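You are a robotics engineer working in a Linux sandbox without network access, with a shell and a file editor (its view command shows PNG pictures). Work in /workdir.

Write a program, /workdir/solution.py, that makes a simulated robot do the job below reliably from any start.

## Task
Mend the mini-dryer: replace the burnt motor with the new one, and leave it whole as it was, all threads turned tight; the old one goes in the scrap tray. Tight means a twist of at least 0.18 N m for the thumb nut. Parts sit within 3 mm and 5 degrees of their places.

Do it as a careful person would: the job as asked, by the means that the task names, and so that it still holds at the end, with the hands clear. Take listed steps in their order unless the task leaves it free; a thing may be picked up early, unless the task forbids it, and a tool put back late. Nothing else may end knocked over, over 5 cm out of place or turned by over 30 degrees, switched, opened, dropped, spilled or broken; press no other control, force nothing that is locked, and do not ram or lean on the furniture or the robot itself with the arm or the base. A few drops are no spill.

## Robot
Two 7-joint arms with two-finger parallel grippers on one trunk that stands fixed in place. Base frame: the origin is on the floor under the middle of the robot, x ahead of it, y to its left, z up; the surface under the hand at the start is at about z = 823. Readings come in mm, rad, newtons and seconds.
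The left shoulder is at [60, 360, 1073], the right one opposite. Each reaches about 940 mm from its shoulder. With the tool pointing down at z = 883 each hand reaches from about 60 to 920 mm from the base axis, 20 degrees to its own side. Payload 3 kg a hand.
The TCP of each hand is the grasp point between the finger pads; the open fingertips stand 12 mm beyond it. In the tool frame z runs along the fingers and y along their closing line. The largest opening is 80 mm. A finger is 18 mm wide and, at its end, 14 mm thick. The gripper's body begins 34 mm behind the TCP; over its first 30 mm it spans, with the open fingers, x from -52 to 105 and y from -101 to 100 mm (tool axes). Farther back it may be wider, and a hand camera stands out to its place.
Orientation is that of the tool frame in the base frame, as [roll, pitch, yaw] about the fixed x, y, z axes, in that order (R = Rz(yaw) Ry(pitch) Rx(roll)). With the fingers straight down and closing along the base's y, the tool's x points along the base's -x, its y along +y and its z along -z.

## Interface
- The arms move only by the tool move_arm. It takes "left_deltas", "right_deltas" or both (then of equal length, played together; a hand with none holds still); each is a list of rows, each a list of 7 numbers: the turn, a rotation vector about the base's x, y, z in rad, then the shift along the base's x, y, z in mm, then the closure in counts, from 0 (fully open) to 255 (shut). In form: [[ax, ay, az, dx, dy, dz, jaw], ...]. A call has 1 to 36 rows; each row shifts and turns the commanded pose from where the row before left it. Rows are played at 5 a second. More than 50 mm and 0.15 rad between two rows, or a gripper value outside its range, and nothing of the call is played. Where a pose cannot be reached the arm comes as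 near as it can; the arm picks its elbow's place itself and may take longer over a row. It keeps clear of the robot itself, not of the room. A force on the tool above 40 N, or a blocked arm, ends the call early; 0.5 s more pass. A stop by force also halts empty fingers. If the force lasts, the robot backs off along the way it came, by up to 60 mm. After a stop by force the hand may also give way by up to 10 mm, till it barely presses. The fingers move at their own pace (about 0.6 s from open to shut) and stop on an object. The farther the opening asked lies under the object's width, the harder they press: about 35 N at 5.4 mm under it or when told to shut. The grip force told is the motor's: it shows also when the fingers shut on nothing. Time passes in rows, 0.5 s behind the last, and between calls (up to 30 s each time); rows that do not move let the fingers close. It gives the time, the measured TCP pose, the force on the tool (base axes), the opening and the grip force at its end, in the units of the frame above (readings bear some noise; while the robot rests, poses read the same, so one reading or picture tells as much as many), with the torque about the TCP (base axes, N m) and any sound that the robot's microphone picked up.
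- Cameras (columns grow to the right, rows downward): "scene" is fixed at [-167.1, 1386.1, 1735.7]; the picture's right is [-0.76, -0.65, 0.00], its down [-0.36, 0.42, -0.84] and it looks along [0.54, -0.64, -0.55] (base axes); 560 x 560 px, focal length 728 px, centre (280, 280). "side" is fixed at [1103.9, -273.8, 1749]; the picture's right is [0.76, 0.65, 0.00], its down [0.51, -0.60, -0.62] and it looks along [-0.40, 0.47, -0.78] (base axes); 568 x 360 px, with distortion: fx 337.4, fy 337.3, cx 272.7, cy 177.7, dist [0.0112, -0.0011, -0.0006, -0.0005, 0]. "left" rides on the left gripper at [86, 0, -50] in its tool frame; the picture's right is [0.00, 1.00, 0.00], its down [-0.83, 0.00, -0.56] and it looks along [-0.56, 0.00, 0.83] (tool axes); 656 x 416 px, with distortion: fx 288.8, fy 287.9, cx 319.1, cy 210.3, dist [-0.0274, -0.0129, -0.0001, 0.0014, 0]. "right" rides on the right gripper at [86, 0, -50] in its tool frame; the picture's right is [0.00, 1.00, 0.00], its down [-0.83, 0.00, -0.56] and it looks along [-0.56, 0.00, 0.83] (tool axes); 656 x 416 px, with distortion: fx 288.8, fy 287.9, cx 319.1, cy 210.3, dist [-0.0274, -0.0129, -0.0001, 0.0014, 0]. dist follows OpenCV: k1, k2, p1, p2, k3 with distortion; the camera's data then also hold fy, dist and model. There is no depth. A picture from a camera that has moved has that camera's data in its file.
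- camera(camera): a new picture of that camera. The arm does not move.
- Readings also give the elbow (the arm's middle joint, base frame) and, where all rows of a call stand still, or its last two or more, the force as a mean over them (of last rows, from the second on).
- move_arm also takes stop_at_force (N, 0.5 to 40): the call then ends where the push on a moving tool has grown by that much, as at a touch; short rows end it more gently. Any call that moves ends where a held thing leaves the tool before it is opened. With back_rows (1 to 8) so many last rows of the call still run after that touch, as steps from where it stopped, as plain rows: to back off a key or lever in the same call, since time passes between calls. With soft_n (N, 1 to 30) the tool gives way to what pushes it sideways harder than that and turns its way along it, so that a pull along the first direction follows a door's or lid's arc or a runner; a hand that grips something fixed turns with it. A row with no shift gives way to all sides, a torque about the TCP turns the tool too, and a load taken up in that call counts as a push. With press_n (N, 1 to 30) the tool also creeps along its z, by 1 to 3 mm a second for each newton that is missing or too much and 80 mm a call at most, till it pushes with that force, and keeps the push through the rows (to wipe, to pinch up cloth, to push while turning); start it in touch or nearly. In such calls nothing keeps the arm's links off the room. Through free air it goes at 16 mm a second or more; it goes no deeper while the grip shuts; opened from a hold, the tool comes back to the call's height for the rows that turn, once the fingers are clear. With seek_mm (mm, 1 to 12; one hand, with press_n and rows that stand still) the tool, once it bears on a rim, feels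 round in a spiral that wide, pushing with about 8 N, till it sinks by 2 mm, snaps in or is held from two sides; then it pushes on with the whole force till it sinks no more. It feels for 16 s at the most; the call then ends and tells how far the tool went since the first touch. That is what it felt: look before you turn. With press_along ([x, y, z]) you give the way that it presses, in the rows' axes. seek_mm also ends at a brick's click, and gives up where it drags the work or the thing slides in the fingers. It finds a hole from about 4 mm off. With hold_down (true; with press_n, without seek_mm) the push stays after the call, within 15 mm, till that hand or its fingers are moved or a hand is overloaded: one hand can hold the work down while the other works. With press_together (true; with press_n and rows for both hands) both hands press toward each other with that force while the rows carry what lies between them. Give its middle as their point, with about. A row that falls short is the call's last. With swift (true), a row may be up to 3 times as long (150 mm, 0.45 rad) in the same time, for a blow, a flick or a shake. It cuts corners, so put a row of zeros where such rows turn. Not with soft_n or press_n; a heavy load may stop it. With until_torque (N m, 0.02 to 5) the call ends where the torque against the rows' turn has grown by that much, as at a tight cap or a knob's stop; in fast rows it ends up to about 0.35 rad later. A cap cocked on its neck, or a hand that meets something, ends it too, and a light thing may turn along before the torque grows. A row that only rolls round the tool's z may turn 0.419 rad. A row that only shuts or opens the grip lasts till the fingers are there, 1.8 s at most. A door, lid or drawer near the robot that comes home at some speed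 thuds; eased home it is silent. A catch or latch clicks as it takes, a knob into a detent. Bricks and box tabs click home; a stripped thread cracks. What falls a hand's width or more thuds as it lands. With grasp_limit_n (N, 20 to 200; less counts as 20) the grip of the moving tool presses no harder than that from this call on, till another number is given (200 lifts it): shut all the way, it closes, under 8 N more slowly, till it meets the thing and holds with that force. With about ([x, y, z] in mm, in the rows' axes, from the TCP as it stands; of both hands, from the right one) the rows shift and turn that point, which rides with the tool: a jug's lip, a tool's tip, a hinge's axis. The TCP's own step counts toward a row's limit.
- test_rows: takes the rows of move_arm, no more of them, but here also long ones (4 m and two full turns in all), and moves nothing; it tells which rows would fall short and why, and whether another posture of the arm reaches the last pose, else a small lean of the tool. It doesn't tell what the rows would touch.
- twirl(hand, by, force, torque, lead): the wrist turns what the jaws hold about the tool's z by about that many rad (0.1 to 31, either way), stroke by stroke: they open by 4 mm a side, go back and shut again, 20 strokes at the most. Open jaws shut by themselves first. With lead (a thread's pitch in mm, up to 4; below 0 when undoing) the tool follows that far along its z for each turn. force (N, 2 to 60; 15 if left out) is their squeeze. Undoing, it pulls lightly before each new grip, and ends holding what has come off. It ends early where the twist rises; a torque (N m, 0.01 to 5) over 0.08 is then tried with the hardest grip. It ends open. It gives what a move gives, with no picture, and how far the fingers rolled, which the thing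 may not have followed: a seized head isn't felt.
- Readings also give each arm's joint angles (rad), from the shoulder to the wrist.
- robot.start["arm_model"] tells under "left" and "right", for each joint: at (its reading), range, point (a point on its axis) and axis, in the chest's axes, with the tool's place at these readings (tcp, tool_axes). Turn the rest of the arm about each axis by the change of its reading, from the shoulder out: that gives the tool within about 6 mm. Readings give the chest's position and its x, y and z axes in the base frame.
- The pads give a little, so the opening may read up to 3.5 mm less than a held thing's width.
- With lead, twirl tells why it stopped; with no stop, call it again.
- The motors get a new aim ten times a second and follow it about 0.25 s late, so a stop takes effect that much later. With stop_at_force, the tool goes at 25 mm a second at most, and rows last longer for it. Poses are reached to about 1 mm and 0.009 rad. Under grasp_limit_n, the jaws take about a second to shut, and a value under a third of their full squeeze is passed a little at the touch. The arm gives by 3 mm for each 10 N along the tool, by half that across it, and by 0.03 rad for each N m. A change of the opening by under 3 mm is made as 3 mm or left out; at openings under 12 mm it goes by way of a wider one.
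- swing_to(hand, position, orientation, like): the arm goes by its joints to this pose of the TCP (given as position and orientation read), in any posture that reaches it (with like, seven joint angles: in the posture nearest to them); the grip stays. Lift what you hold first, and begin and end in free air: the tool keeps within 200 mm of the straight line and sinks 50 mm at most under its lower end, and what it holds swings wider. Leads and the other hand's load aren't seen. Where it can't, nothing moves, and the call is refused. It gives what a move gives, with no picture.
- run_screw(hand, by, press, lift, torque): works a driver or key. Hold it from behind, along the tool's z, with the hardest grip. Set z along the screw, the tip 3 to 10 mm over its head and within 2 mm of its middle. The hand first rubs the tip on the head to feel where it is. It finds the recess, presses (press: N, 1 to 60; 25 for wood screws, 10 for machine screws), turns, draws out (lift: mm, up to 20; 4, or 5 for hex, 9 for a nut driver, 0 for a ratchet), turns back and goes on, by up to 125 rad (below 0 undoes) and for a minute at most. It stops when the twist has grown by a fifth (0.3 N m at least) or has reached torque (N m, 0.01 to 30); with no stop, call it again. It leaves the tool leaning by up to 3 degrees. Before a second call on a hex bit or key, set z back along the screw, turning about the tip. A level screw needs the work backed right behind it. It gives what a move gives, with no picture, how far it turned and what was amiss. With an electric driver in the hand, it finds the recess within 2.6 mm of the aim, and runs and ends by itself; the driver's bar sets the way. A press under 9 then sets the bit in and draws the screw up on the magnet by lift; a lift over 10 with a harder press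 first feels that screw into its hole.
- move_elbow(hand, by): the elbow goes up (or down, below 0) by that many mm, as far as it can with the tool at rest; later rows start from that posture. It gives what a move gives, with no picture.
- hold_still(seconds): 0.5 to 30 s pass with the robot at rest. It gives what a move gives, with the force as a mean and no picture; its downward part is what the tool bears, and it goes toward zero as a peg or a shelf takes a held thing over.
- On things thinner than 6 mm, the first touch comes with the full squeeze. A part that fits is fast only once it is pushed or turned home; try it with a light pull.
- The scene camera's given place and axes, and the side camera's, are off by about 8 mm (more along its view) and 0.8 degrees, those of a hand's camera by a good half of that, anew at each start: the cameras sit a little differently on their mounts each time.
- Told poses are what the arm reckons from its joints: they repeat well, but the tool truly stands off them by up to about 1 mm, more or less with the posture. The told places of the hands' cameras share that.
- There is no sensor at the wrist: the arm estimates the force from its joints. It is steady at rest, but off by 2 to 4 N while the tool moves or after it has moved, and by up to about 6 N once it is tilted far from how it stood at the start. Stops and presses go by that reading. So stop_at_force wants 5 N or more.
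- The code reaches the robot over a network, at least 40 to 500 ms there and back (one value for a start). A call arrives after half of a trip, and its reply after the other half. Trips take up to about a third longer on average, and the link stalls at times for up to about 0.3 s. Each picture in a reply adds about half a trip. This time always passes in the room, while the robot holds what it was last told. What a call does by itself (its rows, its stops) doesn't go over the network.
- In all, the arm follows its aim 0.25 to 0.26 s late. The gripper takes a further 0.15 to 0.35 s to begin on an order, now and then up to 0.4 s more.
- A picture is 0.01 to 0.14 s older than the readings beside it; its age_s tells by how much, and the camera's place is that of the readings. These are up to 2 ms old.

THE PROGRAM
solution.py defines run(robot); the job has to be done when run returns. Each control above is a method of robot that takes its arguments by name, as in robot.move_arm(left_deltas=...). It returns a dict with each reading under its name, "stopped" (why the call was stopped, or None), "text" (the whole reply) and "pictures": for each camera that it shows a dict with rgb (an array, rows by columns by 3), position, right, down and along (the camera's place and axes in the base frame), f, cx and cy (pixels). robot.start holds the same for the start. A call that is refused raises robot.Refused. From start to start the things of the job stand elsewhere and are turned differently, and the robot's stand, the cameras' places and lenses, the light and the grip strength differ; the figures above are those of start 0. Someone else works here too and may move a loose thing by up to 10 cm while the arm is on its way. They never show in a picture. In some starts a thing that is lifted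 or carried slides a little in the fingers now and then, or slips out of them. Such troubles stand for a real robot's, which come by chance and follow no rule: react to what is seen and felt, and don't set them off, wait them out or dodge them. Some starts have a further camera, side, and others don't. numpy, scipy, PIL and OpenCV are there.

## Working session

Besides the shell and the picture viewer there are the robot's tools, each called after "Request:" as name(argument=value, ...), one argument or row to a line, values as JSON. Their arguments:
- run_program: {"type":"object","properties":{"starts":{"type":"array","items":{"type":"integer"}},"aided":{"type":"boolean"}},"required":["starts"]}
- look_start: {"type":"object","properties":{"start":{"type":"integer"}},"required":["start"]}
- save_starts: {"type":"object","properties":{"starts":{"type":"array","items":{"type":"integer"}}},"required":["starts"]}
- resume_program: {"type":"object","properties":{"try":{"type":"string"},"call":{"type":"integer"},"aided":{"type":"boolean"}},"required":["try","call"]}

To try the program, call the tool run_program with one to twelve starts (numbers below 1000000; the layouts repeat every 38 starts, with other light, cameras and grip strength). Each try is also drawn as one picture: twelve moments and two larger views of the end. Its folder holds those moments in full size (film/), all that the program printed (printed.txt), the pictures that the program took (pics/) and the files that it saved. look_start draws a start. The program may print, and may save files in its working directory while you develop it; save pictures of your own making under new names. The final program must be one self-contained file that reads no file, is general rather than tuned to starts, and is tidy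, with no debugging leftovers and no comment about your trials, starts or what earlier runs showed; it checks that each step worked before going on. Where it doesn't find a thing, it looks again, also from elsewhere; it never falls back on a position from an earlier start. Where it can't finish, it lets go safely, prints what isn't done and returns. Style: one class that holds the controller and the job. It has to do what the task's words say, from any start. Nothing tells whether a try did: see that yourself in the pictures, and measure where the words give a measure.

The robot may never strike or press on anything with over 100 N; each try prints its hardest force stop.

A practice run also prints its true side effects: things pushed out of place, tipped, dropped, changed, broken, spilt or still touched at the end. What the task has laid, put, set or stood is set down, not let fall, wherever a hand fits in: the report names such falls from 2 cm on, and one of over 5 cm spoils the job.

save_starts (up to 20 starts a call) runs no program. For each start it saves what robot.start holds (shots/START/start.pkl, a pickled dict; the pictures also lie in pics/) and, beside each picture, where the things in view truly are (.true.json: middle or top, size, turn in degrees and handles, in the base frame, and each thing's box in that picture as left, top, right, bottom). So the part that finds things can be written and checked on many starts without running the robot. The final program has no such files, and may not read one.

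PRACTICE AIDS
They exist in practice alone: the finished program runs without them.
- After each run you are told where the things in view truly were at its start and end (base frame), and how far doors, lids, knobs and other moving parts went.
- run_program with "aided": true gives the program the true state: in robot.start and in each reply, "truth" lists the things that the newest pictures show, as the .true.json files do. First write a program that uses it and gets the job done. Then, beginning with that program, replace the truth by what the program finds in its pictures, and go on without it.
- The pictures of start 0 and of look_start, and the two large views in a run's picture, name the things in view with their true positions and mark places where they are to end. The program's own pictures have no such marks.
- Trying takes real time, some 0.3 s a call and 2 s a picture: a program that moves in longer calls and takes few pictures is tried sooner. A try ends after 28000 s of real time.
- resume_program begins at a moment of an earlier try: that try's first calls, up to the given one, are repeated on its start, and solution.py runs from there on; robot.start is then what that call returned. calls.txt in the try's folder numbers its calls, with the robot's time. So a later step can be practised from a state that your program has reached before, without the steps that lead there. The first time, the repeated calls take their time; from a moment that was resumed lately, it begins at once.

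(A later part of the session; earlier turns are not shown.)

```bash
        tops = [at_height(self.seat(part), self.bench + OVER_DRYER + part.grip) for part in (OLD_MOTOR, *NUTS)]
        return np.max([overreach(LEFT, place_of(top) + shifts) for top in tops], axis=0)

    def bring_dryer_near(self):
        if self.dryer_overreach(0) > -2:
            centre = place_of(self.housing)
            shifts = square_grid(160, MAP_STEP).reshape(-1, 3)
            shifts = shifts[self.dryer_overreach(shifts) < -12]
            cells, room = MAP_CELLS[relief_of(HOUSING, self.housing, self.bench) > 0], margin_map(self.scenery == 0)
            inset = self.depth[cell_of(centre + shifts)] - radius_of(HOUSING)
            slack = np.min([inset] + [room[cell_of(cells + share * shifts[:, None])].min(axis=1) for share in (0.5, 1)], 0)
            if not np.any(slack > HOPELESS):
                raise Setback("there is no room for the dryer within reach")
            merit = 2 * np.minimum(slack, 10) + 0.3 * np.minimum(inset, 45) - 0.3 * norm(shifts, axis=1)
            self.home = centre if self.home is None else self.home
            self.move_dryer(centre + shifts[merit.argmax()])
        if self.home is not None:
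            self.survey()

    def put_dryer_back(self):
        if self.home is not None:
            self.move_dryer(self.home)

    def move_dryer(self, place):
        """Lifts the whole dryer just off the bench by the grille's knob, and stands it at a place."""
        grille, grip = self.find(LEFT, GRILLE, REACHING_LEANS[REACHING_LEANS <= 0], ALL_YAWS)
        self.reach_for(GRILLE, grille, grip)
        self.grasp(LEFT, GRILLE)
        start = self.tool(LEFT)
        if not self.nudge(LEFT, 19 * UP, step=3):
            self.nudge(LEFT, (place - place_of(grille)) * LEVEL, stop_at_force=12)
        self.follow(LEFT, [at_height(self.tool(LEFT), start[2, 3])], step=3, stop_at_force=28)
        self.housing = shifted(self.housing, (place_of(self.tool(LEFT)) - place_of(start)) * LEVEL)
        self.let_go(LEFT, GRILLE)
        self.locate_dryer()
        if norm(place_of(self.housing) - place) > 9:
            raise Setback("the dryer did not come all the way")

    # ------------------------------------------------------------------------------ the bench and tray

    def overviews(self, hand):
        """Views straight down on all that the arm reaches, from a near and a far row of places."""
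        for radius, turn, angles in ((620, 0, (-24, -4, 16)), (780, -175, (14, -5, -24))):
            for angle in SIDE[hand] * np.array(angles) * DEG:
                pose = tool_pose(shoulder(hand) + radius * heading(angle), angle + SIDE[hand] * turn * DEG, -20 * DEG)
                yield self.look_from(hand, at_height(pose, self.bench + SURVEY_HEIGHT))

    def survey(self):
        """Maps the bench, and finds the scrap tray and the new motor on it."""
        views = [*self.overviews(RIGHT), *self.overviews(LEFT)]
        maps = map_bench(views, self.bench)
        trays = [tray for view in views if (tray := find_tray(view, self.bench)) is not None]
        middles = [unproject(view, [view.lens[:2, 2] * [1, 0.7]], self.bench + BOARD_TOP)[0] for view in views]
        motor, score = surest(find_round([view], NEW_MOTOR, upright(middle), 200) for view, middle in zip(views, middles))
        for thing, seen in (("bench's top", maps), ("scrap tray", trays), (NEW_MOTOR.name, score > SEEN)):
            if not seen:
                raise Setback(f"the {thing} was not seen")
        usual = np.median([place_of(tray) for tray in trays], axis=0)
        self.tray = min(trays, key=lambda tray: norm(place_of(tray) - usual))
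        self.loose[NEW_MOTOR.name] = motor
        self.lost.add(NEW_MOTOR.name)
        self.scenery, self.depth = maps
        centre, dryer = place_of(self.housing), relief_of(HOUSING, self.housing, self.bench) > 0
        self.scenery[disc(centre, 130) & (self.scenery > 95)] = 95
        self.scenery[disc(centre, 88) | ndimage.binary_dilation(dryer, iterations=4)] = 0
        self.scenery[disc(place_of(motor), 90) & (self.scenery < 20) | disc(place_of(motor), 55)] = 20

    def locate_tray(self):
        """Looks at the scrap tray again. Gives the view."""
        place = place_of(self.tray)
        hand = min(SIDE, key=lambda hand: overreach(hand, place))
        for yaw in bearing(hand, place) + np.array([0, 50, -50, 95, -95]) * DEG:
            view = self.look_from(hand, tool_pose(place - 40 * heading(yaw) + UP * SURVEY_HEIGHT, yaw, -15 * DEG))
            tray = find_tray(view, self.bench)
            if tray is not None and norm(place_of(tray) - place) < 200:
                self.tray = tray
                self.scenery[(self.tray_margins() > 0) & (self.scenery < TRAY_RIM)] = TRAY_RIM
                return view
        raise Setback("the scrap tray was not seen")

    def tray_margins(self):
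        return TRAY_SIDE / 2 - np.abs(transformed(inv(self.tray), MAP_CELLS)[..., :2]).max(axis=-1)

    def is_scrapped(self):
        pose = self.where(OLD_MOTOR)
        inside = self.tray_margins()[cell_of(transformed(pose, UP * height_of(OLD_MOTOR) / 2))]
        return inside > 20 and underside(OLD_MOTOR, place_of(pose), pose[:3, 2]) < self.tray[2, 3] + 8

    def tray_spot(self, hold):
        return self.roomiest(OLD_MOTOR, self.tray_margins() - 8, self.tray[2, 3], [hold])

    def scrapping(self):
        """The best way to take the burnt motor to the tray in one go: its rating, the Hold and the pose in the tray."""
        self.map_obstacles(OLD_MOTOR)
        pose, ways = self.where(OLD_MOTOR), []
        for hand, lean in product(SIDE, [0.0] if self.on_dryer(pose) else REACHING_LEANS):
            spot = self.tray_spot(Hold(hand, lean))
            ways.append((min(self.best_grip(hand, OLD_MOTOR, pose, [lean]).rating, spot.rating), Hold(hand, lean), spot.pose))
        return best(ways)

    def plan_hand_over(self):
        """Chooses the burnt motor's spot so that the right hand can take it from there to the tray."""
        self.map_obstacles(OLD_MOTOR)
        holds = {Hold(RIGHT, lean): self.tray_spot(Hold(RIGHT, lean)).rating for lean in REACHING_LEANS}
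        self.plan_spot(OLD_MOTOR, [hold for hold, rating in holds.items() if rating >= min(max(holds.values()), AMPLE)])

    # ------------------------------------------------------------------------------- places and grips

    def map_obstacles(self, part):
        """Maps what is in the way of handling this part: how high it stands, and the room beside it at each level."""
        things = [relief_of(other, self.where(other), self.bench) for other in (HOUSING, *PARTS) if other.name != part.name]
        self.relief = np.max([self.scenery] + things, axis=0)
        self.levels = np.unique(self.relief)
        self.room = np.array([margin_map(self.relief <= level) for level in self.levels])

    def room_at(self, points):
        """How far these points are, sideways, from things that reach up to them."""
        level = np.searchsorted(self.levels, points[..., 2] - self.bench - 2, "right") - 1
        return self.room[(level.clip(0), *cell_of(points))]

    def rate(self, hand, part, places, yaw, lean):
        """For each TCP place, the gripper's clearance, less for things under the fingers and for straining the arm."""
        pose = tool_pose(np.zeros(3), yaw, lean)
        body, tips = (places[:, None] + transformed(pose, points) for points in (HAND_OUTLINE, fingertips(part.opening)))
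        clearance = np.minimum(self.room_at(body), 5 * (body[..., 2] - self.bench - 3)).min(axis=1).clip(max=25)
        snags = (self.relief[cell_of(tips)] > (tips[..., 2] - self.bench).clip(0)).sum(axis=1).clip(max=4)
        foot = places[:, 2:] - part.grip - self.bench
        lifted = places + UP * np.where(foot > 30, OVER_DRYER - foot, 25)
        roll, bend = wrist_angles(hand, places, pose[:3, :3])
        cramped = (np.maximum(abs(roll), abs(swivel(hand, places, yaw))) > ROLL_LIMIT) | (bend < 0.15)
        strain = 5 * overreach(hand, lifted, pose[:3, 2]).clip(0) + 1e4 * cramped + 12 * abs(lean)
        return clearance - 8 * snags - strain - np.cos(yaw - bearing(hand, places))

    def roomiest(self, part, floor, z, holds):
        """The best Spot on a floor (a margin map at the level z) at which a part can be held in all these ways."""
        places = MAP_CELLS[::2, ::2][floor[::2, ::2] >= min(radius_of(part) - 10, floor.max() - 8)] + UP * z
        beyond = np.max([overreach(hold.hand, places) for hold in holds], axis=0)
        nearest = np.argsort(beyond)[:2500]
        places, beyond = places[nearest], beyond[nearest]
        yaws = ALL_YAWS[:len(ALL_YAWS) // 2 if part is GRILLE else 1]
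        ratings = np.array([np.min([floor[cell_of(places + x * heading(yaw))] - radius for x, _, radius, _ in part.solid], 0)
                            for yaw in yaws])
        for hand, lean, twist in set(holds):
            table = [self.rate(hand, part, places + grasp_point(part, np.eye(4), lean), yaw + twist, lean) for yaw in ALL_YAWS]
            ratings = np.minimum(ratings, np.reshape(table, (-1, *ratings.shape)).max(axis=0))
        safety = (0.08 * self.room_at(places + UP * 75).clip(max=140) + 0.1 * (-beyond).clip(0, 50)
                  + 0.15 * (self.depth[cell_of(places)] - radius_of(part)).clip(max=80))
        merit = ratings + 3 * ratings.clip(max=AMPLE) + safety - 0.02 * norm(places - place_of(self.housing), axis=1)
        turn, index = np.unravel_index(merit.argmax(), merit.shape)
        return Spot(ratings[turn, index], upright(places[index], yaws[turn]))

    def bench_spot(self, part, hold):
        """The best Spot on bench that no other thing lies on or is meant to, for this Hold and the usual one."""
        taken = self.relief + sum(relief_of(other, self.spots[other.name], self.bench) for other in PARTS
                                  if other.name in self.spots and other.name != part.name)
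        return self.roomiest(part, margin_map((taken == 0) & (self.depth > 8)), self.bench, [hold, Hold()])

    def plan_spot(self, part, holds=(Hold(),)):
        """Chooses where a part is laid aside, to suit any one of these Holds."""
        self.map_obstacles(part)
        spot = best(self.bench_spot(part, hold) for hold in holds)
        if spot.rating < 0 and self.spots:
            self.spots = {}
            spot = best(self.bench_spot(part, hold) for hold in holds)
        if spot.rating < HOPELESS / 2:
            raise Setback(f"there is no place to put the {part.name}")
        self.spots[part.name] = spot.pose

    def lay_out(self):
        if self.scrapping()[0] < AMPLE:
            self.plan_hand_over()
        for part in (GRILLE, *NUTS, FILTER):
            self.plan_spot(part)

    def grips(self, hand, part, pose, leans, yaws):
        return [Grip(self.rate(hand, part, grasp_point(part, pose, lean)[None], yaw, lean)[0], hand, yaw, lean)
                for yaw, lean in product(yaws, leans)]

    def best_grip(self, hand, part, pose, leans, yaws=None):
        return best(self.grips(hand, part, pose, leans, self.grip_yaws(part, pose) if yaws is None else yaws))

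    def grip_yaws(self, part, pose):
        """The grille is held with its ears along the closing line; in the dryer the hand keeps between the studs."""
        if part is GRILLE:
            return yaw_of(pose) + np.array([-90, 90]) * DEG
        if self.on_dryer(pose) and part not in NUTS:
            return yaw_of(self.housing) + np.array([45, 135, 225, 315]) * DEG
        return ALL_YAWS

    def setting_grip(self, hand, pose):
        """The Grip with which the held part is best brought to a pose, turning it no more than is needed."""
        def merit(grip):
            return grip.rating - 4 * abs(swivel(hand, place_of(pose), grip.yaw) - self.swivel(hand))

        part, to_tool = self.held[hand][0], inv(self.held[hand][1])
        yaws = yaw_of(pose) + yaw_of(to_tool) + np.array([0, np.pi]) if part is GRILLE else self.grip_yaws(part, pose)
        return max(self.grips(hand, part, upright(place_of(pose)), [lean_of(to_tool)], yaws), key=merit)

    # ---------------------------------------------------------------------------------------- looking

    def look(self, hand):
        self.call(hand, "hold_still", seconds=0.8)
        return make_view(self.robot.camera(camera=hand)["pictures"][hand], self.mount[hand], self.wood[hand])

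    def look_from(self, hand, pose):
        self.retire(OTHER[hand])
        self.travel(hand, pose)
        return self.look(hand)

    def where(self, part):
        return self.loose.get(part.name, self.seat(part))

    def lookalikes(self, part):
        """The places of the other parts that could be taken for this one."""
        kin = NUTS if part in NUTS else (OLD_MOTOR, NEW_MOTOR) if part.edges is MOTOR_EDGES else ()
        return [place_of(self.where(other)) for other in kin if other.name != part.name]

    def recognise(self, views, part, guess, spread):
        """A part's pose near the guess and how well it fits the views; None, 0 if it is not there."""
        if part is GRILLE:
            poses = (pose for view in views if (pose := find_grille(view, guess, spread)) is not None)
            return next(((pose, 1.0) for pose in poses), (None, 0.0))
        pose, score = find_round(views, part, guess, spread, self.lookalikes(part))
        if score < (SEEN if tilt_of(guess) < ASKEW else SEEN / 2):
            return None, 0.0
        return (find_studs(views, pose, min(2 * spread, 90) * DEG)[0] if part is HOUSING else pose), score

    def note(self, part, pose):
        """Keeps where a part was seen; if it is in the dryer, where the dryer then stands."""
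        self.lost.discard(part.name)
        if part.name in self.loose:
            self.loose[part.name] = pose
        else:
            shift = (place_of(pose) - place_of(self.seat(part))) * LEVEL
            self.housing = upright(place_of(self.housing) + shift, yaw_of(pose))

    def find(self, hand, part, leans=(0.0,), yaws=None):
        """A part's pose, seen from just over it, and the best Grip on it."""
        self.jaw[hand] = jaw_counts(part.opening)
        for _ in range(3):
            self.map_obstacles(part)
            guess = self.where(part)
            grip = self.best_grip(hand, part, guess, leans, yaws)
            station = grasp_point(part, guess) + UP * (LOOK_DISTANCE if grip.rating > 0 else OVER_DRYER)
            view = self.look_from(hand, tool_pose(station, grip.yaw, grip.lean))
            pose, _ = self.recognise([view], part, guess, 7 if hand == LEFT else 15)
            if pose is not None:
                self.note(part, pose)
                return pose, grip
            self.search(part)
            if self.where(part)[:3, 2] @ guess[:3, 2] < np.cos(2 * ASKEW):
                raise Setback(f"the {part.name} lies otherwise than it did")
        raise Setback(f"the {part.name} was not seen from close by")

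    def search(self, part):
        """Looks for a part from three sides, where it was last and then farther along the bench."""
        last, is_loose = self.where(part), part.name in self.loose
        for aside in (0, 200, -200, 400, -400):
            ground = np.array([last[0, 3], np.clip(last[1, 3] + aside, -500, 650), self.bench])
            hand = LEFT if ground[1] > -80 else RIGHT
            views = [self.look_from(hand, tool_pose(ground - 50 * heading(yaw) + UP * TRAVEL_HEIGHT, yaw, -15 * DEG))
                     for yaw in bearing(hand, ground) + SIDE[hand] * np.array([85, -25, -135]) * DEG]
            pose, score = surest(self.recognise(views, part, upright(ground + UP * level, yaw_of(last)), 130)
                                 for level in (part.levels if is_loose else part.levels[:1]))
            if is_loose and part is not GRILLE:
                tumbled, fit = find_tumbled(views, part, ground, 150, self.lookalikes(part))
                if fit > max(score + 0.04, 0.85 * SEEN):
                    pose = tumbled if tilt_of(tumbled) > ASKEW else upright(place_of(tumbled))
            if pose is not None:
                self.note(part, pose)
                return
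        raise Setback(f"the {part.name} was not seen")

    def find_seat(self, view, part):
        """The pose of the held part's seat, from a view past that part."""
        pose, score = find_round([view], STUD if part in NUTS else HOUSING, at_height(self.seat(part), self.bench), 6)
        if part is GRILLE and pose is not None:
            pose, score = find_studs([view], pose, 8 * DEG)
        if score < SEEN / 2:
            self.lost.add(HOUSING.name)
            raise Setback(f"the seat of the {part.name} is not where it was")
        if part not in NUTS:
            self.housing = pose
        return shifted(pose, UP * part.levels[0])

    def note_slide(self, hand, view):
        """Corrects the held part's pose in the hand if the view shows that it has slid."""
        part, in_hand = self.held[hand]
        tool = self.tool(hand)
        if part is GRILLE:
            pose = find_grille(view, tool @ in_hand, 9, (0.88, 0.92, 0.96, 1.0))
            in_hand = in_hand if pose is None else inv(tool) @ pose
        else:
            seen, score = find_held(view, part, tool, in_hand)
            in_hand = seen if score > SEEN else in_hand
        self.held[hand] = part, in_hand

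    # --------------------------------------------------------------------------------------- handling

    def pick_up(self, part, hold=Hold()):
        self.stand_up(part)
        pose, grip = self.find(hold.hand, part, [hold.lean])
        if grip.rating < 0 and part.name in self.loose and self.fetch(part, grip.rating + 5):
            self.stand_up(part)
            pose, grip = self.find(hold.hand, part, [hold.lean])
        self.take(part, pose, grip)

    def stand_up(self, part):
        """Looks for a part whose pose is in doubt, and rights it if it has tipped."""
        for _ in range(4):
            if part.name in self.lost:
                self.search(part)
            if tilt_of(self.where(part)) < ASKEW:
                return
            if not self.fetch(part, HOPELESS):
                break
        raise Setback(f"the {part.name} could not be stood up")

    def fetch(self, part, least):
        """Brings a part that lies awkwardly to free bench, if a way to do so rates at least so well.

        A tipped part is righted on the way by changing the hand's lean, so far that it settles on its foot.
        One that lies upside down is first laid on its side.
        """
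        pose = self.where(part)
        tipped, aim = tilt_of(pose) > ASKEW, 90 * DEG * (tilt_of(pose) > 135 * DEG)
        if part.edges is MOTOR_EDGES and tilt_of(pose) > 50 * DEG:
            part = part._replace(**MOTOR_BODY_GRIP)
        self.map_obstacles(part)
        spot_for = cache(partial(self.bench_spot, part))
        ways = [(max(least, HOPELESS), None, None)]
        for hand in SIDE:
            for grip in self.grips(hand, part, pose, ALL_LEANS, ALL_YAWS):
                for lean in (ALL_LEANS if tipped else [grip.lean]) if grip.rating > least else []:
                    turn = (grip.lean - lean) * heading(grip.yaw + 90 * DEG)
                    miss = abs(tilt_of(shifted(pose, 0, turn)) - aim)
                    skew = abs(pose[:3, 2] @ heading(grip.yaw + 90 * DEG))
                    if miss < 27 * DEG:
                        rating = min(grip.rating, spot_for(Hold(hand, lean)).rating)
                        ways.append((rating - 15 * miss - 30 * skew, grip, lean))
        _, grip, lean = best(ways)
        if grip is None:
            return False
        self.spots[part.name] = spot_for(Hold(grip.hand, lean)).pose
        self.take(part, *self.find(grip.hand, part, [grip.lean], [grip.yaw]))
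        if tipped:
            righted = upright(np.zeros(3), yaw_of(pose) if part is GRILLE else grip.yaw)
            self.held[grip.hand] = part, inv(tool_pose(grasp_point(part, righted, lean), grip.yaw, lean)) @ righted
        self.lay_aside(grip.hand)
        self.lost.add(part.name)
        return True

    def reach_for(self, part, pose, grip):
        """Puts the open fingers round a part, from just over it."""
        goal = tool_pose(grasp_point(part, pose, grip.lean), grip.yaw, grip.lean)
        if grip.rating < HOPELESS:
            raise Setback(f"the hand cannot get at the {part.name}")
        if self.follow(grip.hand, [shifted(goal, UP * 45), goal], stop_at_force=9):
            raise Setback(f"the hand met something on its way to the {part.name}")
        self.align(grip.hand, goal, 0.7)

    def grasp(self, hand, part):
        self.set_jaws(hand, 0, part.squeeze)
        if abs(self.state[f"{hand}_finger_gap"] - part.width) > 4:
            self.set_jaws(hand, part.opening)
            raise Setback(f"the fingers missed the {part.name}")

    def take(self, part, pose, grip):
        """Grips a part, a nut on its stud after undoing it, and lifts it off."""
        hand = grip.hand
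        self.lost.add(part.name)
        self.reach_for(part, pose, grip)
        tool = self.tool(hand)
        in_hand = inv(tool) @ (pose if part is GRILLE else upright(place_of(pose), yaw_of(tool)))
        in_hand[1, 3] = 0
        if part in NUTS and any(norm(place_of(pose) - place_of(self.seat(nut))) < 9 for nut in NUTS):
            self.loose[part.name] = pose
            self.undo(part)
        self.grasp(hand, part)
        self.held[hand], self.loose[part.name] = (part, in_hand), pose
        if self.nudge(hand, UP * (30 if self.on_dryer(pose) else HEADROOM), stop_at_force=15):
            self.follow(hand, [at_height(self.tool(hand), tool[2, 3])], stop_at_force=20)
            self.let_go(hand, part)
            raise Setback(f"the {part.name} did not come free")

    def let_go(self, hand, part):
        self.held.pop(hand, None)
        self.set_jaws(hand, part.opening)
        self.nudge(hand, UP * 40, step=15)

    def holding_at(self, hand, place, yaw):
        """The tool's pose, at this yaw, that stands the held part upright at a place."""
        to_tool = inv(self.held[hand][1])
        return upright(place, yaw - yaw_of(to_tool)) @ to_tool

    def held_pose(self, hand):
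        return self.tool(hand) @ self.held[hand][1]

    def set_down(self, hand, spot, tolerance=11):
        """Lowers the held part till it is felt to stand at this pose, and lets go. Tells whether it got there."""
        part, grip = self.held[hand][0], self.setting_grip(hand, spot)
        goal = self.holding_at(hand, place_of(spot), grip.yaw)
        self.carry(hand, goal)
        if not self.follow(hand, self.descent(hand, shifted(goal, -UP * 12)), stop_at_force=7):
            return False
        if self.held_pose(hand)[2, 3] > spot[2, 3] + tolerance:
            self.note_slide(hand, self.look(hand))
        pose = self.held_pose(hand)
        if pose[2, 3] > spot[2, 3] + tolerance:
            return False
        self.note(part, upright([*pose[:2, 3], spot[2, 3]], yaw_of(pose)))
        self.let_go(hand, part)
        return True

    def lay_aside(self, hand):
        part, to_tool = self.held[hand][0], inv(self.held[hand][1])
        if part.name not in self.spots or self.setting_grip(hand, self.spots[part.name]).rating < 0:
            self.plan_spot(part, [Hold(hand, lean_of(to_tool), yaw_of(to_tool))])
        if not self.set_down(hand, self.spots[part.name]):
            blocked = disc(place_of(self.spots.pop(part.name)), 12)
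            self.scenery[blocked] = np.maximum(self.scenery[blocked], 1)
            raise Setback(f"the place for the {part.name} is not free")

    def insert(self, part):
        """Lowers the held part into its seat; where it stays up on an edge, looks again and tries a little aside."""
        mouth = {NEW_MOTOR.name: MOTOR_COLLAR, FILTER.name: BOSS_TOP}.get(part.name, STUD_TIP) + 3 - part.levels[0]
        home = NUT_ON_THREAD - PLATE_TOP if part in NUTS else 0
        for offset in FEELING:
            seat, goal = self.aim_at_seat(part)
            goal = shifted(goal, offset * (1.6 if part in (NEW_MOTOR, FILTER) else 1))
            self.follow(LEFT, self.descent(LEFT, shifted(goal, UP * mouth)), stop_at_force=9)
            self.align(LEFT, at_height(goal, self.tool(LEFT)[2, 3]), 0.4)
            touched = self.follow(LEFT, [shifted(goal, UP * (home - 8))], step=2, stop_at_force=11)
            if touched and self.held_pose(LEFT)[2, 3] < seat[2, 3] + home + 3:
                self.loose[part.name] = shifted(seat, UP * home)
                return
        raise Setback(f"the {part.name} did not go into its seat")

    def aim_at_seat(self, part):
        """Holds a part over its seat, so that the camera sees both. Gives the seat's pose and the tool's for it."""
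        guess = self.seat(part)
        yaw = self.setting_grip(LEFT, guess).yaw
        beyond = 0 if part in (NEW_MOTOR, FILTER) else 35 * heading(yaw)
        station = self.holding_at(LEFT, place_of(at_height(guess, self.bench + OVER_DRYER)) + beyond, yaw)
        self.carry(LEFT, station)
        self.follow(LEFT, self.descent(LEFT, station), stop_at_force=9)
        view = self.look(LEFT)
        self.note_slide(LEFT, view)
        seat = self.find_seat(view, part)
        if part is GRILLE:
            yaw += wrapped(yaw_of(seat) + yaw_of(inv(self.held[LEFT][1])) - yaw, np.pi)
        return seat, self.holding_at(LEFT, place_of(seat), yaw)

    # ------------------------------------------------------------------------------------- thumb nuts

    def twirl(self, by, **options):
        """Turns the nut between the fingers till the twirl stops or has gone that far. Gives why, and how far."""
        rolled, stopped = 0.0, None
        for _ in range(8):
            stopped = self.call(LEFT, "twirl", hand=LEFT, by=float(np.sign(by) * min(abs(by) - rolled, 31)), force=20,
                                lead=float(np.sign(by) * THREAD_PITCH), **options)
            rolled += abs(self.state["fingers rolled"])
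            if stopped or rolled > abs(by) - 1:
                break
        return stopped or "", rolled

    def undo(self, nut):
        stopped, _ = self.twirl(-THREAD_ANGLE - 15)
        if "come off" not in stopped:
            self.let_go(LEFT, nut)
            raise Setback(f"the {nut.name} did not come off")

    def tighten(self, nut):
        """Runs a nut down its whole thread to twice the twist that is wanted, or somewhat less if the pads slip."""
        del self.held[LEFT]
        stopped, rolled = self.twirl(THREAD_ANGLE + 8, torque=2 * TIGHT)
        if not stopped:
            stopped, _ = self.twirl(12, torque=1.5 * TIGHT)
        if "rose to the torque" not in stopped or rolled < THREAD_ANGLE - 10:
            self.let_go(LEFT, nut)
            raise Setback(f"the {nut.name} did not come tight at the end of its thread")

    # ----------------------------------------------------------------------------------------- motion

    def tool(self, hand):
        pose = upright(self.state[f"{hand}_position"])
        pose[:3, :3] = Rotation.from_euler("xyz", self.state[f"{hand}_orientation"]).as_matrix()
        return pose

    def swivel(self, hand):
        """The tool's present swivel, taken the same way round as the last joint stands."""
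        tool, joint = self.tool(hand), SIDE[hand] * (self.state[f"{hand}_joint angles"][6] - ROLL_MIDDLE)
        return joint + wrapped(swivel(hand, place_of(tool), yaw_of(tool)) - joint)

    def call(self, hand, control, /, **arguments):
        """Works a control and checks that the hand still has its part. Gives why the call stopped, if it did."""
        self.state = getattr(self.robot, control)(**arguments)
        stopped = self.state["stopped"]
        if hand in self.held:
            part = self.held[hand][0]
            if "left the tool" in (stopped or "") or self.state[f"{hand}_finger_gap"] < part.width / 2:
                self.loose[part.name] = self.held_pose(hand)
                self.lost.add(part.name)
                del self.held[hand]
                raise Setback(f"the {part.name} slipped out of the fingers")
        return stopped

    def follow(self, hand, poses, step=40, **options):
        """Moves the tool straight through these poses. Gives why it stopped early, if it did."""
        rows, last = [], self.tool(hand)
        for pose in poses:
            turn, shift = Rotation.from_matrix(pose[:3, :3] @ last[:3, :3].T).as_rotvec(), place_of(pose) - place_of(last)
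            count = int(np.ceil(max(norm(shift) / step, norm(turn) / 0.145, 1)))
            rows += [np.r_[turn / count, shift / count, self.jaw[hand]].tolist()] * count
            last = pose
        for first in range(0, len(rows), 36):
            stopped = self.call(hand, "move_arm", **{f"{hand}_deltas": rows[first:first + 36]}, **options)
            if stopped:
                return stopped
        return None

    def nudge(self, hand, shift, **options):
        return self.follow(hand, [shifted(self.tool(hand), shift)], **options)

    def go(self, hand, poses, **options):
        """Follows these poses and checks that the tool got to the last."""
        stopped = self.follow(hand, poses, **options)
        if stopped or poses and norm(place_of(self.tool(hand)) - place_of(poses[-1])) > 15:
            raise Setback(f"the {hand} arm did not get where it was sent ({stopped or 'it fell short'})")

    def descent(self, hand, goal):
        """Poses from the tool's height straight to the goal, or as near that line as the arm reaches."""
        z = self.tool(hand)[2, 3]
        heights = np.linspace(z, goal[2, 3], int(abs(z - goal[2, 3]) / 38) + 2)
        return [within_reach(hand, at_height(goal, height)) for height in heights]

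    def travel(self, hand, goal):
        """Takes the empty hand up, across with the elbow up, and down to the goal; among the things, by feel."""
        start = self.tool(hand)
        if np.abs(start - goal)[:3, :3].max() < 0.02 and norm(place_of(start) - place_of(goal)) < 3:
            return
        top = max(goal[2, 3], self.bench + TRAVEL_HEIGHT)
        if start[2, 3] < top - 5:
            self.go(hand, self.descent(hand, at_height(start, top)))
        over = within_reach(hand, at_height(goal, top))
        roll = SIDE[hand] * wrist_angles(hand, place_of(over), over[:3, :3])[0] + ROLL_MIDDLE
        posture = np.array([-SIDE[hand] * bearing(hand, place_of(over)), 0.5, 0, 1.5, 0, 1.1, roll])
        if self.call(hand, "swing_to", hand=hand, position=place_of(over).tolist(), like=posture.tolist(),
                     orientation=Rotation.from_matrix(over[:3, :3]).as_euler("xyz").tolist()):
            raise Setback(f"the {hand} arm was stopped on its way")
        if goal[2, 3] < top:
            down = self.descent(hand, goal)
            self.go(hand, [pose for pose in down if pose[2, 3] > self.bench + OVER_DRYER + 15])
            self.go(hand, [pose for pose in down if pose[2, 3] <= self.bench + OVER_DRYER + 15], stop_at_force=10)

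    def carry(self, hand, goal):
        """Brings the held part over the goal by feel, and no higher than the things on the way need."""
        (part, in_hand), start = self.held[hand], self.tool(hand)
        ends = np.array([[*start[:2, 3], 0, self.swivel(hand), lean_of(start)],
                         [*goal[:2, 3], 0, swivel(hand, place_of(goal), yaw_of(goal)), lean_of(goal)]])
        count = int(max(norm(ends[1, :2] - ends[0, :2]) / 12, norm(ends[1, 3:] - ends[0, 3:]) / 0.1)) + 2
        track = [tool_pose(place, roll - swivel(hand, np.array(place), 0), lean)
                 for *place, roll, lean in np.linspace(*ends, count)]
        foot = [[x, y, 0] + radius * heading(yaw) for x, y, radius, _ in part.solid for yaw in ALL_YAWS]
        load = np.r_[HAND_OUTLINE, fingertips(part.width), transformed(in_hand, foot)]
        swept = np.array([transformed(pose, load) for pose in track])
        skyline = ndimage.maximum_filter(self.relief, 7) + self.bench + HEADROOM
        needs = (skyline[cell_of(swept)] - swept[..., 2]).max(axis=1)
        needs[-1] = max(needs[-1], goal[2, 3])
        needs = ndimage.maximum_filter1d(needs, 3)
        heights = np.minimum(np.maximum.accumulate(needs), np.maximum.accumulate(needs[::-1])[::-1])
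        path = [at_height(start, max(heights[0], start[2, 3]))]
        path += [within_reach(hand, at_height(pose, z)) for pose, z in zip(track[1:], heights[1:])]
        self.go(hand, path, stop_at_force=15)

    def align(self, hand, goal, tolerance):
        """Nudges the tool till it rests within the tolerance of the goal, sideways."""
        for _ in range(4):
            self.call(hand, "hold_still", seconds=0.7)
            miss = place_of(goal) - place_of(self.tool(hand))
            if norm(miss[:2]) < tolerance:
                return
            self.follow(hand, [shifted(goal, -0.3 * miss)])
        self.call(hand, "hold_still", seconds=0.7)

    def set_jaws(self, hand, opening, squeeze=200):
        self.jaw[hand] = jaw_counts(opening)
        self.follow(hand, [self.tool(hand)] * 3, grasp_limit_n=squeeze)


def run(robot):
    DryerRepair(robot).run()
E
python3 - <<'E'
exec(open('/workdir/dev/ed.py').read())
edit('dev/vision.py',
('from functools import partial\n','from functools import cache, partial\nfrom itertools import product\n'),
('PARTS = (*NUTS','MOTOR_BODY_GRIP = {"grip": 42, "width": 53, "opening": 74}  # for a motor that lies on its side\nPARTS = (*NUTS'),
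('def height_of(part):\n    return max(top for _, _, _, top in part.solid)','''def height_of(part):
    return max(top for _, _, _, top in part.solid)


def underside(part, feet, axes):
    """The z of the lowest point of a round part with its foot and axis so."""
    rise, spread = axes[..., 2], norm(axes[..., :2], axis=-1)
    return feet[..., 2] + np.min([np.minimum(top * rise, 0) - radius * spread for _, _, radius, top in part.solid], axis=0)'''),
('''        return edge_score(views, part, *feet(swarm)) + 0.3 * colour_score(views, part, *feet(swarm))
''','''        sunk = (ground[2] - 1 - underside(part, *feet(swarm))).clip(0)
        return edge_score(views, part, *feet(swarm)) + 0.3 * colour_score(views, part, *feet(swarm)) - 0.03 * sunk
'''),
('''    swarm = swarm[np.argsort(-np.concatenate([colour_score(views, part, *feet(some))
                                              for some in np.array_split(swarm, 20)]))[:4000]]
''','''    swarm = swarm[underside(part, *feet(swarm)) > ground[2] - 6]
    colours = np.concatenate([colour_score(views, part, *feet(some)) for some in np.array_split(swarm, 20)])
    swarm = swarm[np.argsort(-colours)[:6000]]
'''),
('def far_from(','''def surest(sightings):
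    return max(sightings, key=lambda sighting: sighting[1])


def far_from('''),
('[0.0, 20, 45, 70, 95, 125, 165, 280]','[0.0, 20, 32, 50, 70, 95, 125, 165, 270]'),
('arc(25.6, 0, 12, 2) + flanks(13, 54, 66, 3) + flanks(26.3, 8, 42, 5))','arc(25.6, 0, 16, 2.4) + flanks(13, 54, 66, 3) + flanks(26.3, 5, 44, 9))'),
('"copper": arc(19.5, 50, 16, 4)},','"copper": MOTOR_WINDINGS},'),
('"dark": arc(19.5, 50, 16, 4)},','"dark": MOTOR_WINDINGS},'),
('NUTS = [Part(','MOTOR_WINDINGS = arc(19.5, 50, 12, 4) + arc(26, 38, 6, 1.6)\nNUTS = [Part('),
)
edit('dev/hook.py',
("""f"Grip({v.rating:.0f},{_f(v.place)},""","""f"Grip({v.rating:.0f},{v.hand},"""),
("if k not in('robot','state','room','held')","if k not in('robot','state','room','relief')"),
("    for n in 'find_dryer bring","    job=DryerRepair(rec)","""    for n in 'find_dryer survey lay_out take_off fetch search scrap_motor put_on put_dryer_back check_dryer move_dryer'.split(): setattr(DryerRepair,n,wrap(n,getattr(DryerRepair,n),1,True))
    for n in 'calibrate find note scrapping setting_grip find_seat set_down twirl held_pose'.split(): setattr(DryerRepair,n,wrap(n,getattr(DryerRepair,n),1))
    for n in 'find_round find_tumbled find_grille find_studs find_held find_tray'.split(): globals()[n]=wrap(n,globals()[n],1)
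"""),
("""                if k=='hold_still' and a['seconds']==.7: s.w(f"  al {r[h+'_position']} {r[h+'_orientation']}")\n""",""),
("if k!='hold_still' and (ex or len(a)>1):","if k!='hold_still' and (ex or (len(a)>1 and k!='swing_to')):"),
("'joints allow' not in l","'joints allow' not in l and 'swung' not in l"),
)
E
./build.sh dev; grep -h 'swing_to' runs/015_start31/log.txt | head -2 | cut -c1-300
cat > /tmp/t6.py <<'E'
exec(open('/workdir/dev/off.py').read())
exec(open('/workdir/dev/job.py').read())
import re
def mk(s,r=None):
    r=r or f'runs/014_start{s}'; L=open(r+'/log.txt').read()
    n=int(re.search(r'(\d+) \d+s == (bring_dryer_near|survey)',L).group(1)); J=jobstate(r,n)
    job=DryerRepair.__new__(DryerRepair); job.__dict__.update(bench=J['bench'],loose={},spots={},held={},lost=set(),home=None)
    g=tr(s%38,'intake grille'); job.housing=upright([*J['housing'][:2,3],J['bench']],(g['yaw']+180)*DEG)
    cs=[c for c in [int(l.split()[0]) for l in open(f'{r}/calls.txt') if 'camera' in l] if c>n][:12]
    V=[cview(r,c,J)[0] for c in cs]; job.overviews=lambda h: V[:6] if h==RIGHT else V[6:]
    job.survey(); return job
def draw(job):
    job.map_obstacles(HOUSING._replace(name='x')); im=cv2.applyColorMap(np.clip(job.relief*1.5,0,255).astype(np.uint8),cv2.COLORMAP_JET); im[(job.relief==0)&(job.depth>0)]=255
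    for y in(360,-360): im[np.abs(norm(MAP_CELLS[...,:2]-[60,y],axis=-1)-790)<2.5]=0
    for p in PARTS:
        if p.name in job.spots: im[relief_of(p,job.spots[p.name],job.bench)>0]=(200,0,200) if p is not OLD_MOTOR else 0
    return cv2.resize(im[60:175,65:345],None,fx=1.6,fy=1.6,interpolation=cv2.INTER_NEAREST)
if __name__=='__main__':
  ims=[]
  for s in(2,8,10,12,13,15,22,23,30,31,35,0):
    job=mk(s); t=time.time()
    def mv(p): job.housing=upright(p,yaw_of(job.housing))
    job.move_dryer=mv; job.survey=lambda:None; job.bring_dryer_near(); sc=job.scrapping(); job.lay_out()
    o=[]
    for p in PARTS:
        job.map_obstacles(p); o.append(f"{job.best_grip(LEFT,p,job.where(p),[0.]).rating:.0f}/"+(f"{job.best_grip(LEFT,p,job.spots[p.name],[0.]).rating:.0f}" if p.name in job.spots else '-'))
    print(s,None if job.home is None else place_of(job.housing)-job.home,round(sc[0]),sc[1].hand,o,round(time.time()-t)); ims.append(draw(job))
  sheet(ims,3)
E
python3 /tmp/t6.py; cp /tmp/t6.py dev/t6.py
```

```text
1449 solution.py
138 279s   . swing_to l p[660.2, 0.4, 1090.9] F[1.2, 1.5, 0.3] M[-0.18, 0.25, -0.09] gap 49.9 0.0 q[0.5, 0.5, 0.1, 1.4, -0.0, 1.3, -2.9] 
139 286s   . swing_to l p[799.6, 400.0, 1091.3] F[1.0, 1.7, -0.4] M[-0.1, -0.04, -0.05] gap 49.9 0.1 q[0.1, 0.7, -0.3, 1.0, 0.2, 1.4, 1.4] 
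2 None -23 right ['26/26', '26/26', '24/24', '-23/15', '-23/26', '25/-'] 4
8 [ 0. 24.  0.] -277 right ['26/26', '26/26', '26/26', '-23/8', '-23/26', '26/-'] 3
10 [-64.  88.   0.] -23 right ['26/26', '26/26', '25/26', '-23/18', '-23/25', '26/-'] 4
12 [-48.  80.   0.] -249 left ['26/26', '26/25', '26/24', '-23/25', '-23/26', '26/-'] 4
13 None -22 left ['26/26', '26/26', '26/26', '-22/25', '-22/26', '25/-'] 4
15 None -24 left ['26/26', '26/26', '26/16', '-24/25', '-24/26', '25/-'] 5
22 [-40.  16.   0.] -51 right ['26/26', '26/26', '25/22', '-23/26', '-23/26', '26/-'] 5
23 [-40.  36.   0.] -36 left ['26/26', '26/26', '26/26', '-24/22', '-24/20', '26/-'] 4
30 None -461 left ['26/25', '26/26', '26/25', '-23/16', '-23/-', '26/-'] 4
31 [-44.  36.   0.] -355 right ['26/25', '26/25', '26/16', '-24/12', '-24/25', '26/-'] 4
35 None -23 left ['26/26', '26/25', '26/25', '-23/26', '-23/25', '25/-'] 4
0 None -23 left ['26/26', '26/26', '25/26', '-23/25', '-23/25', '26/-'] 5
```

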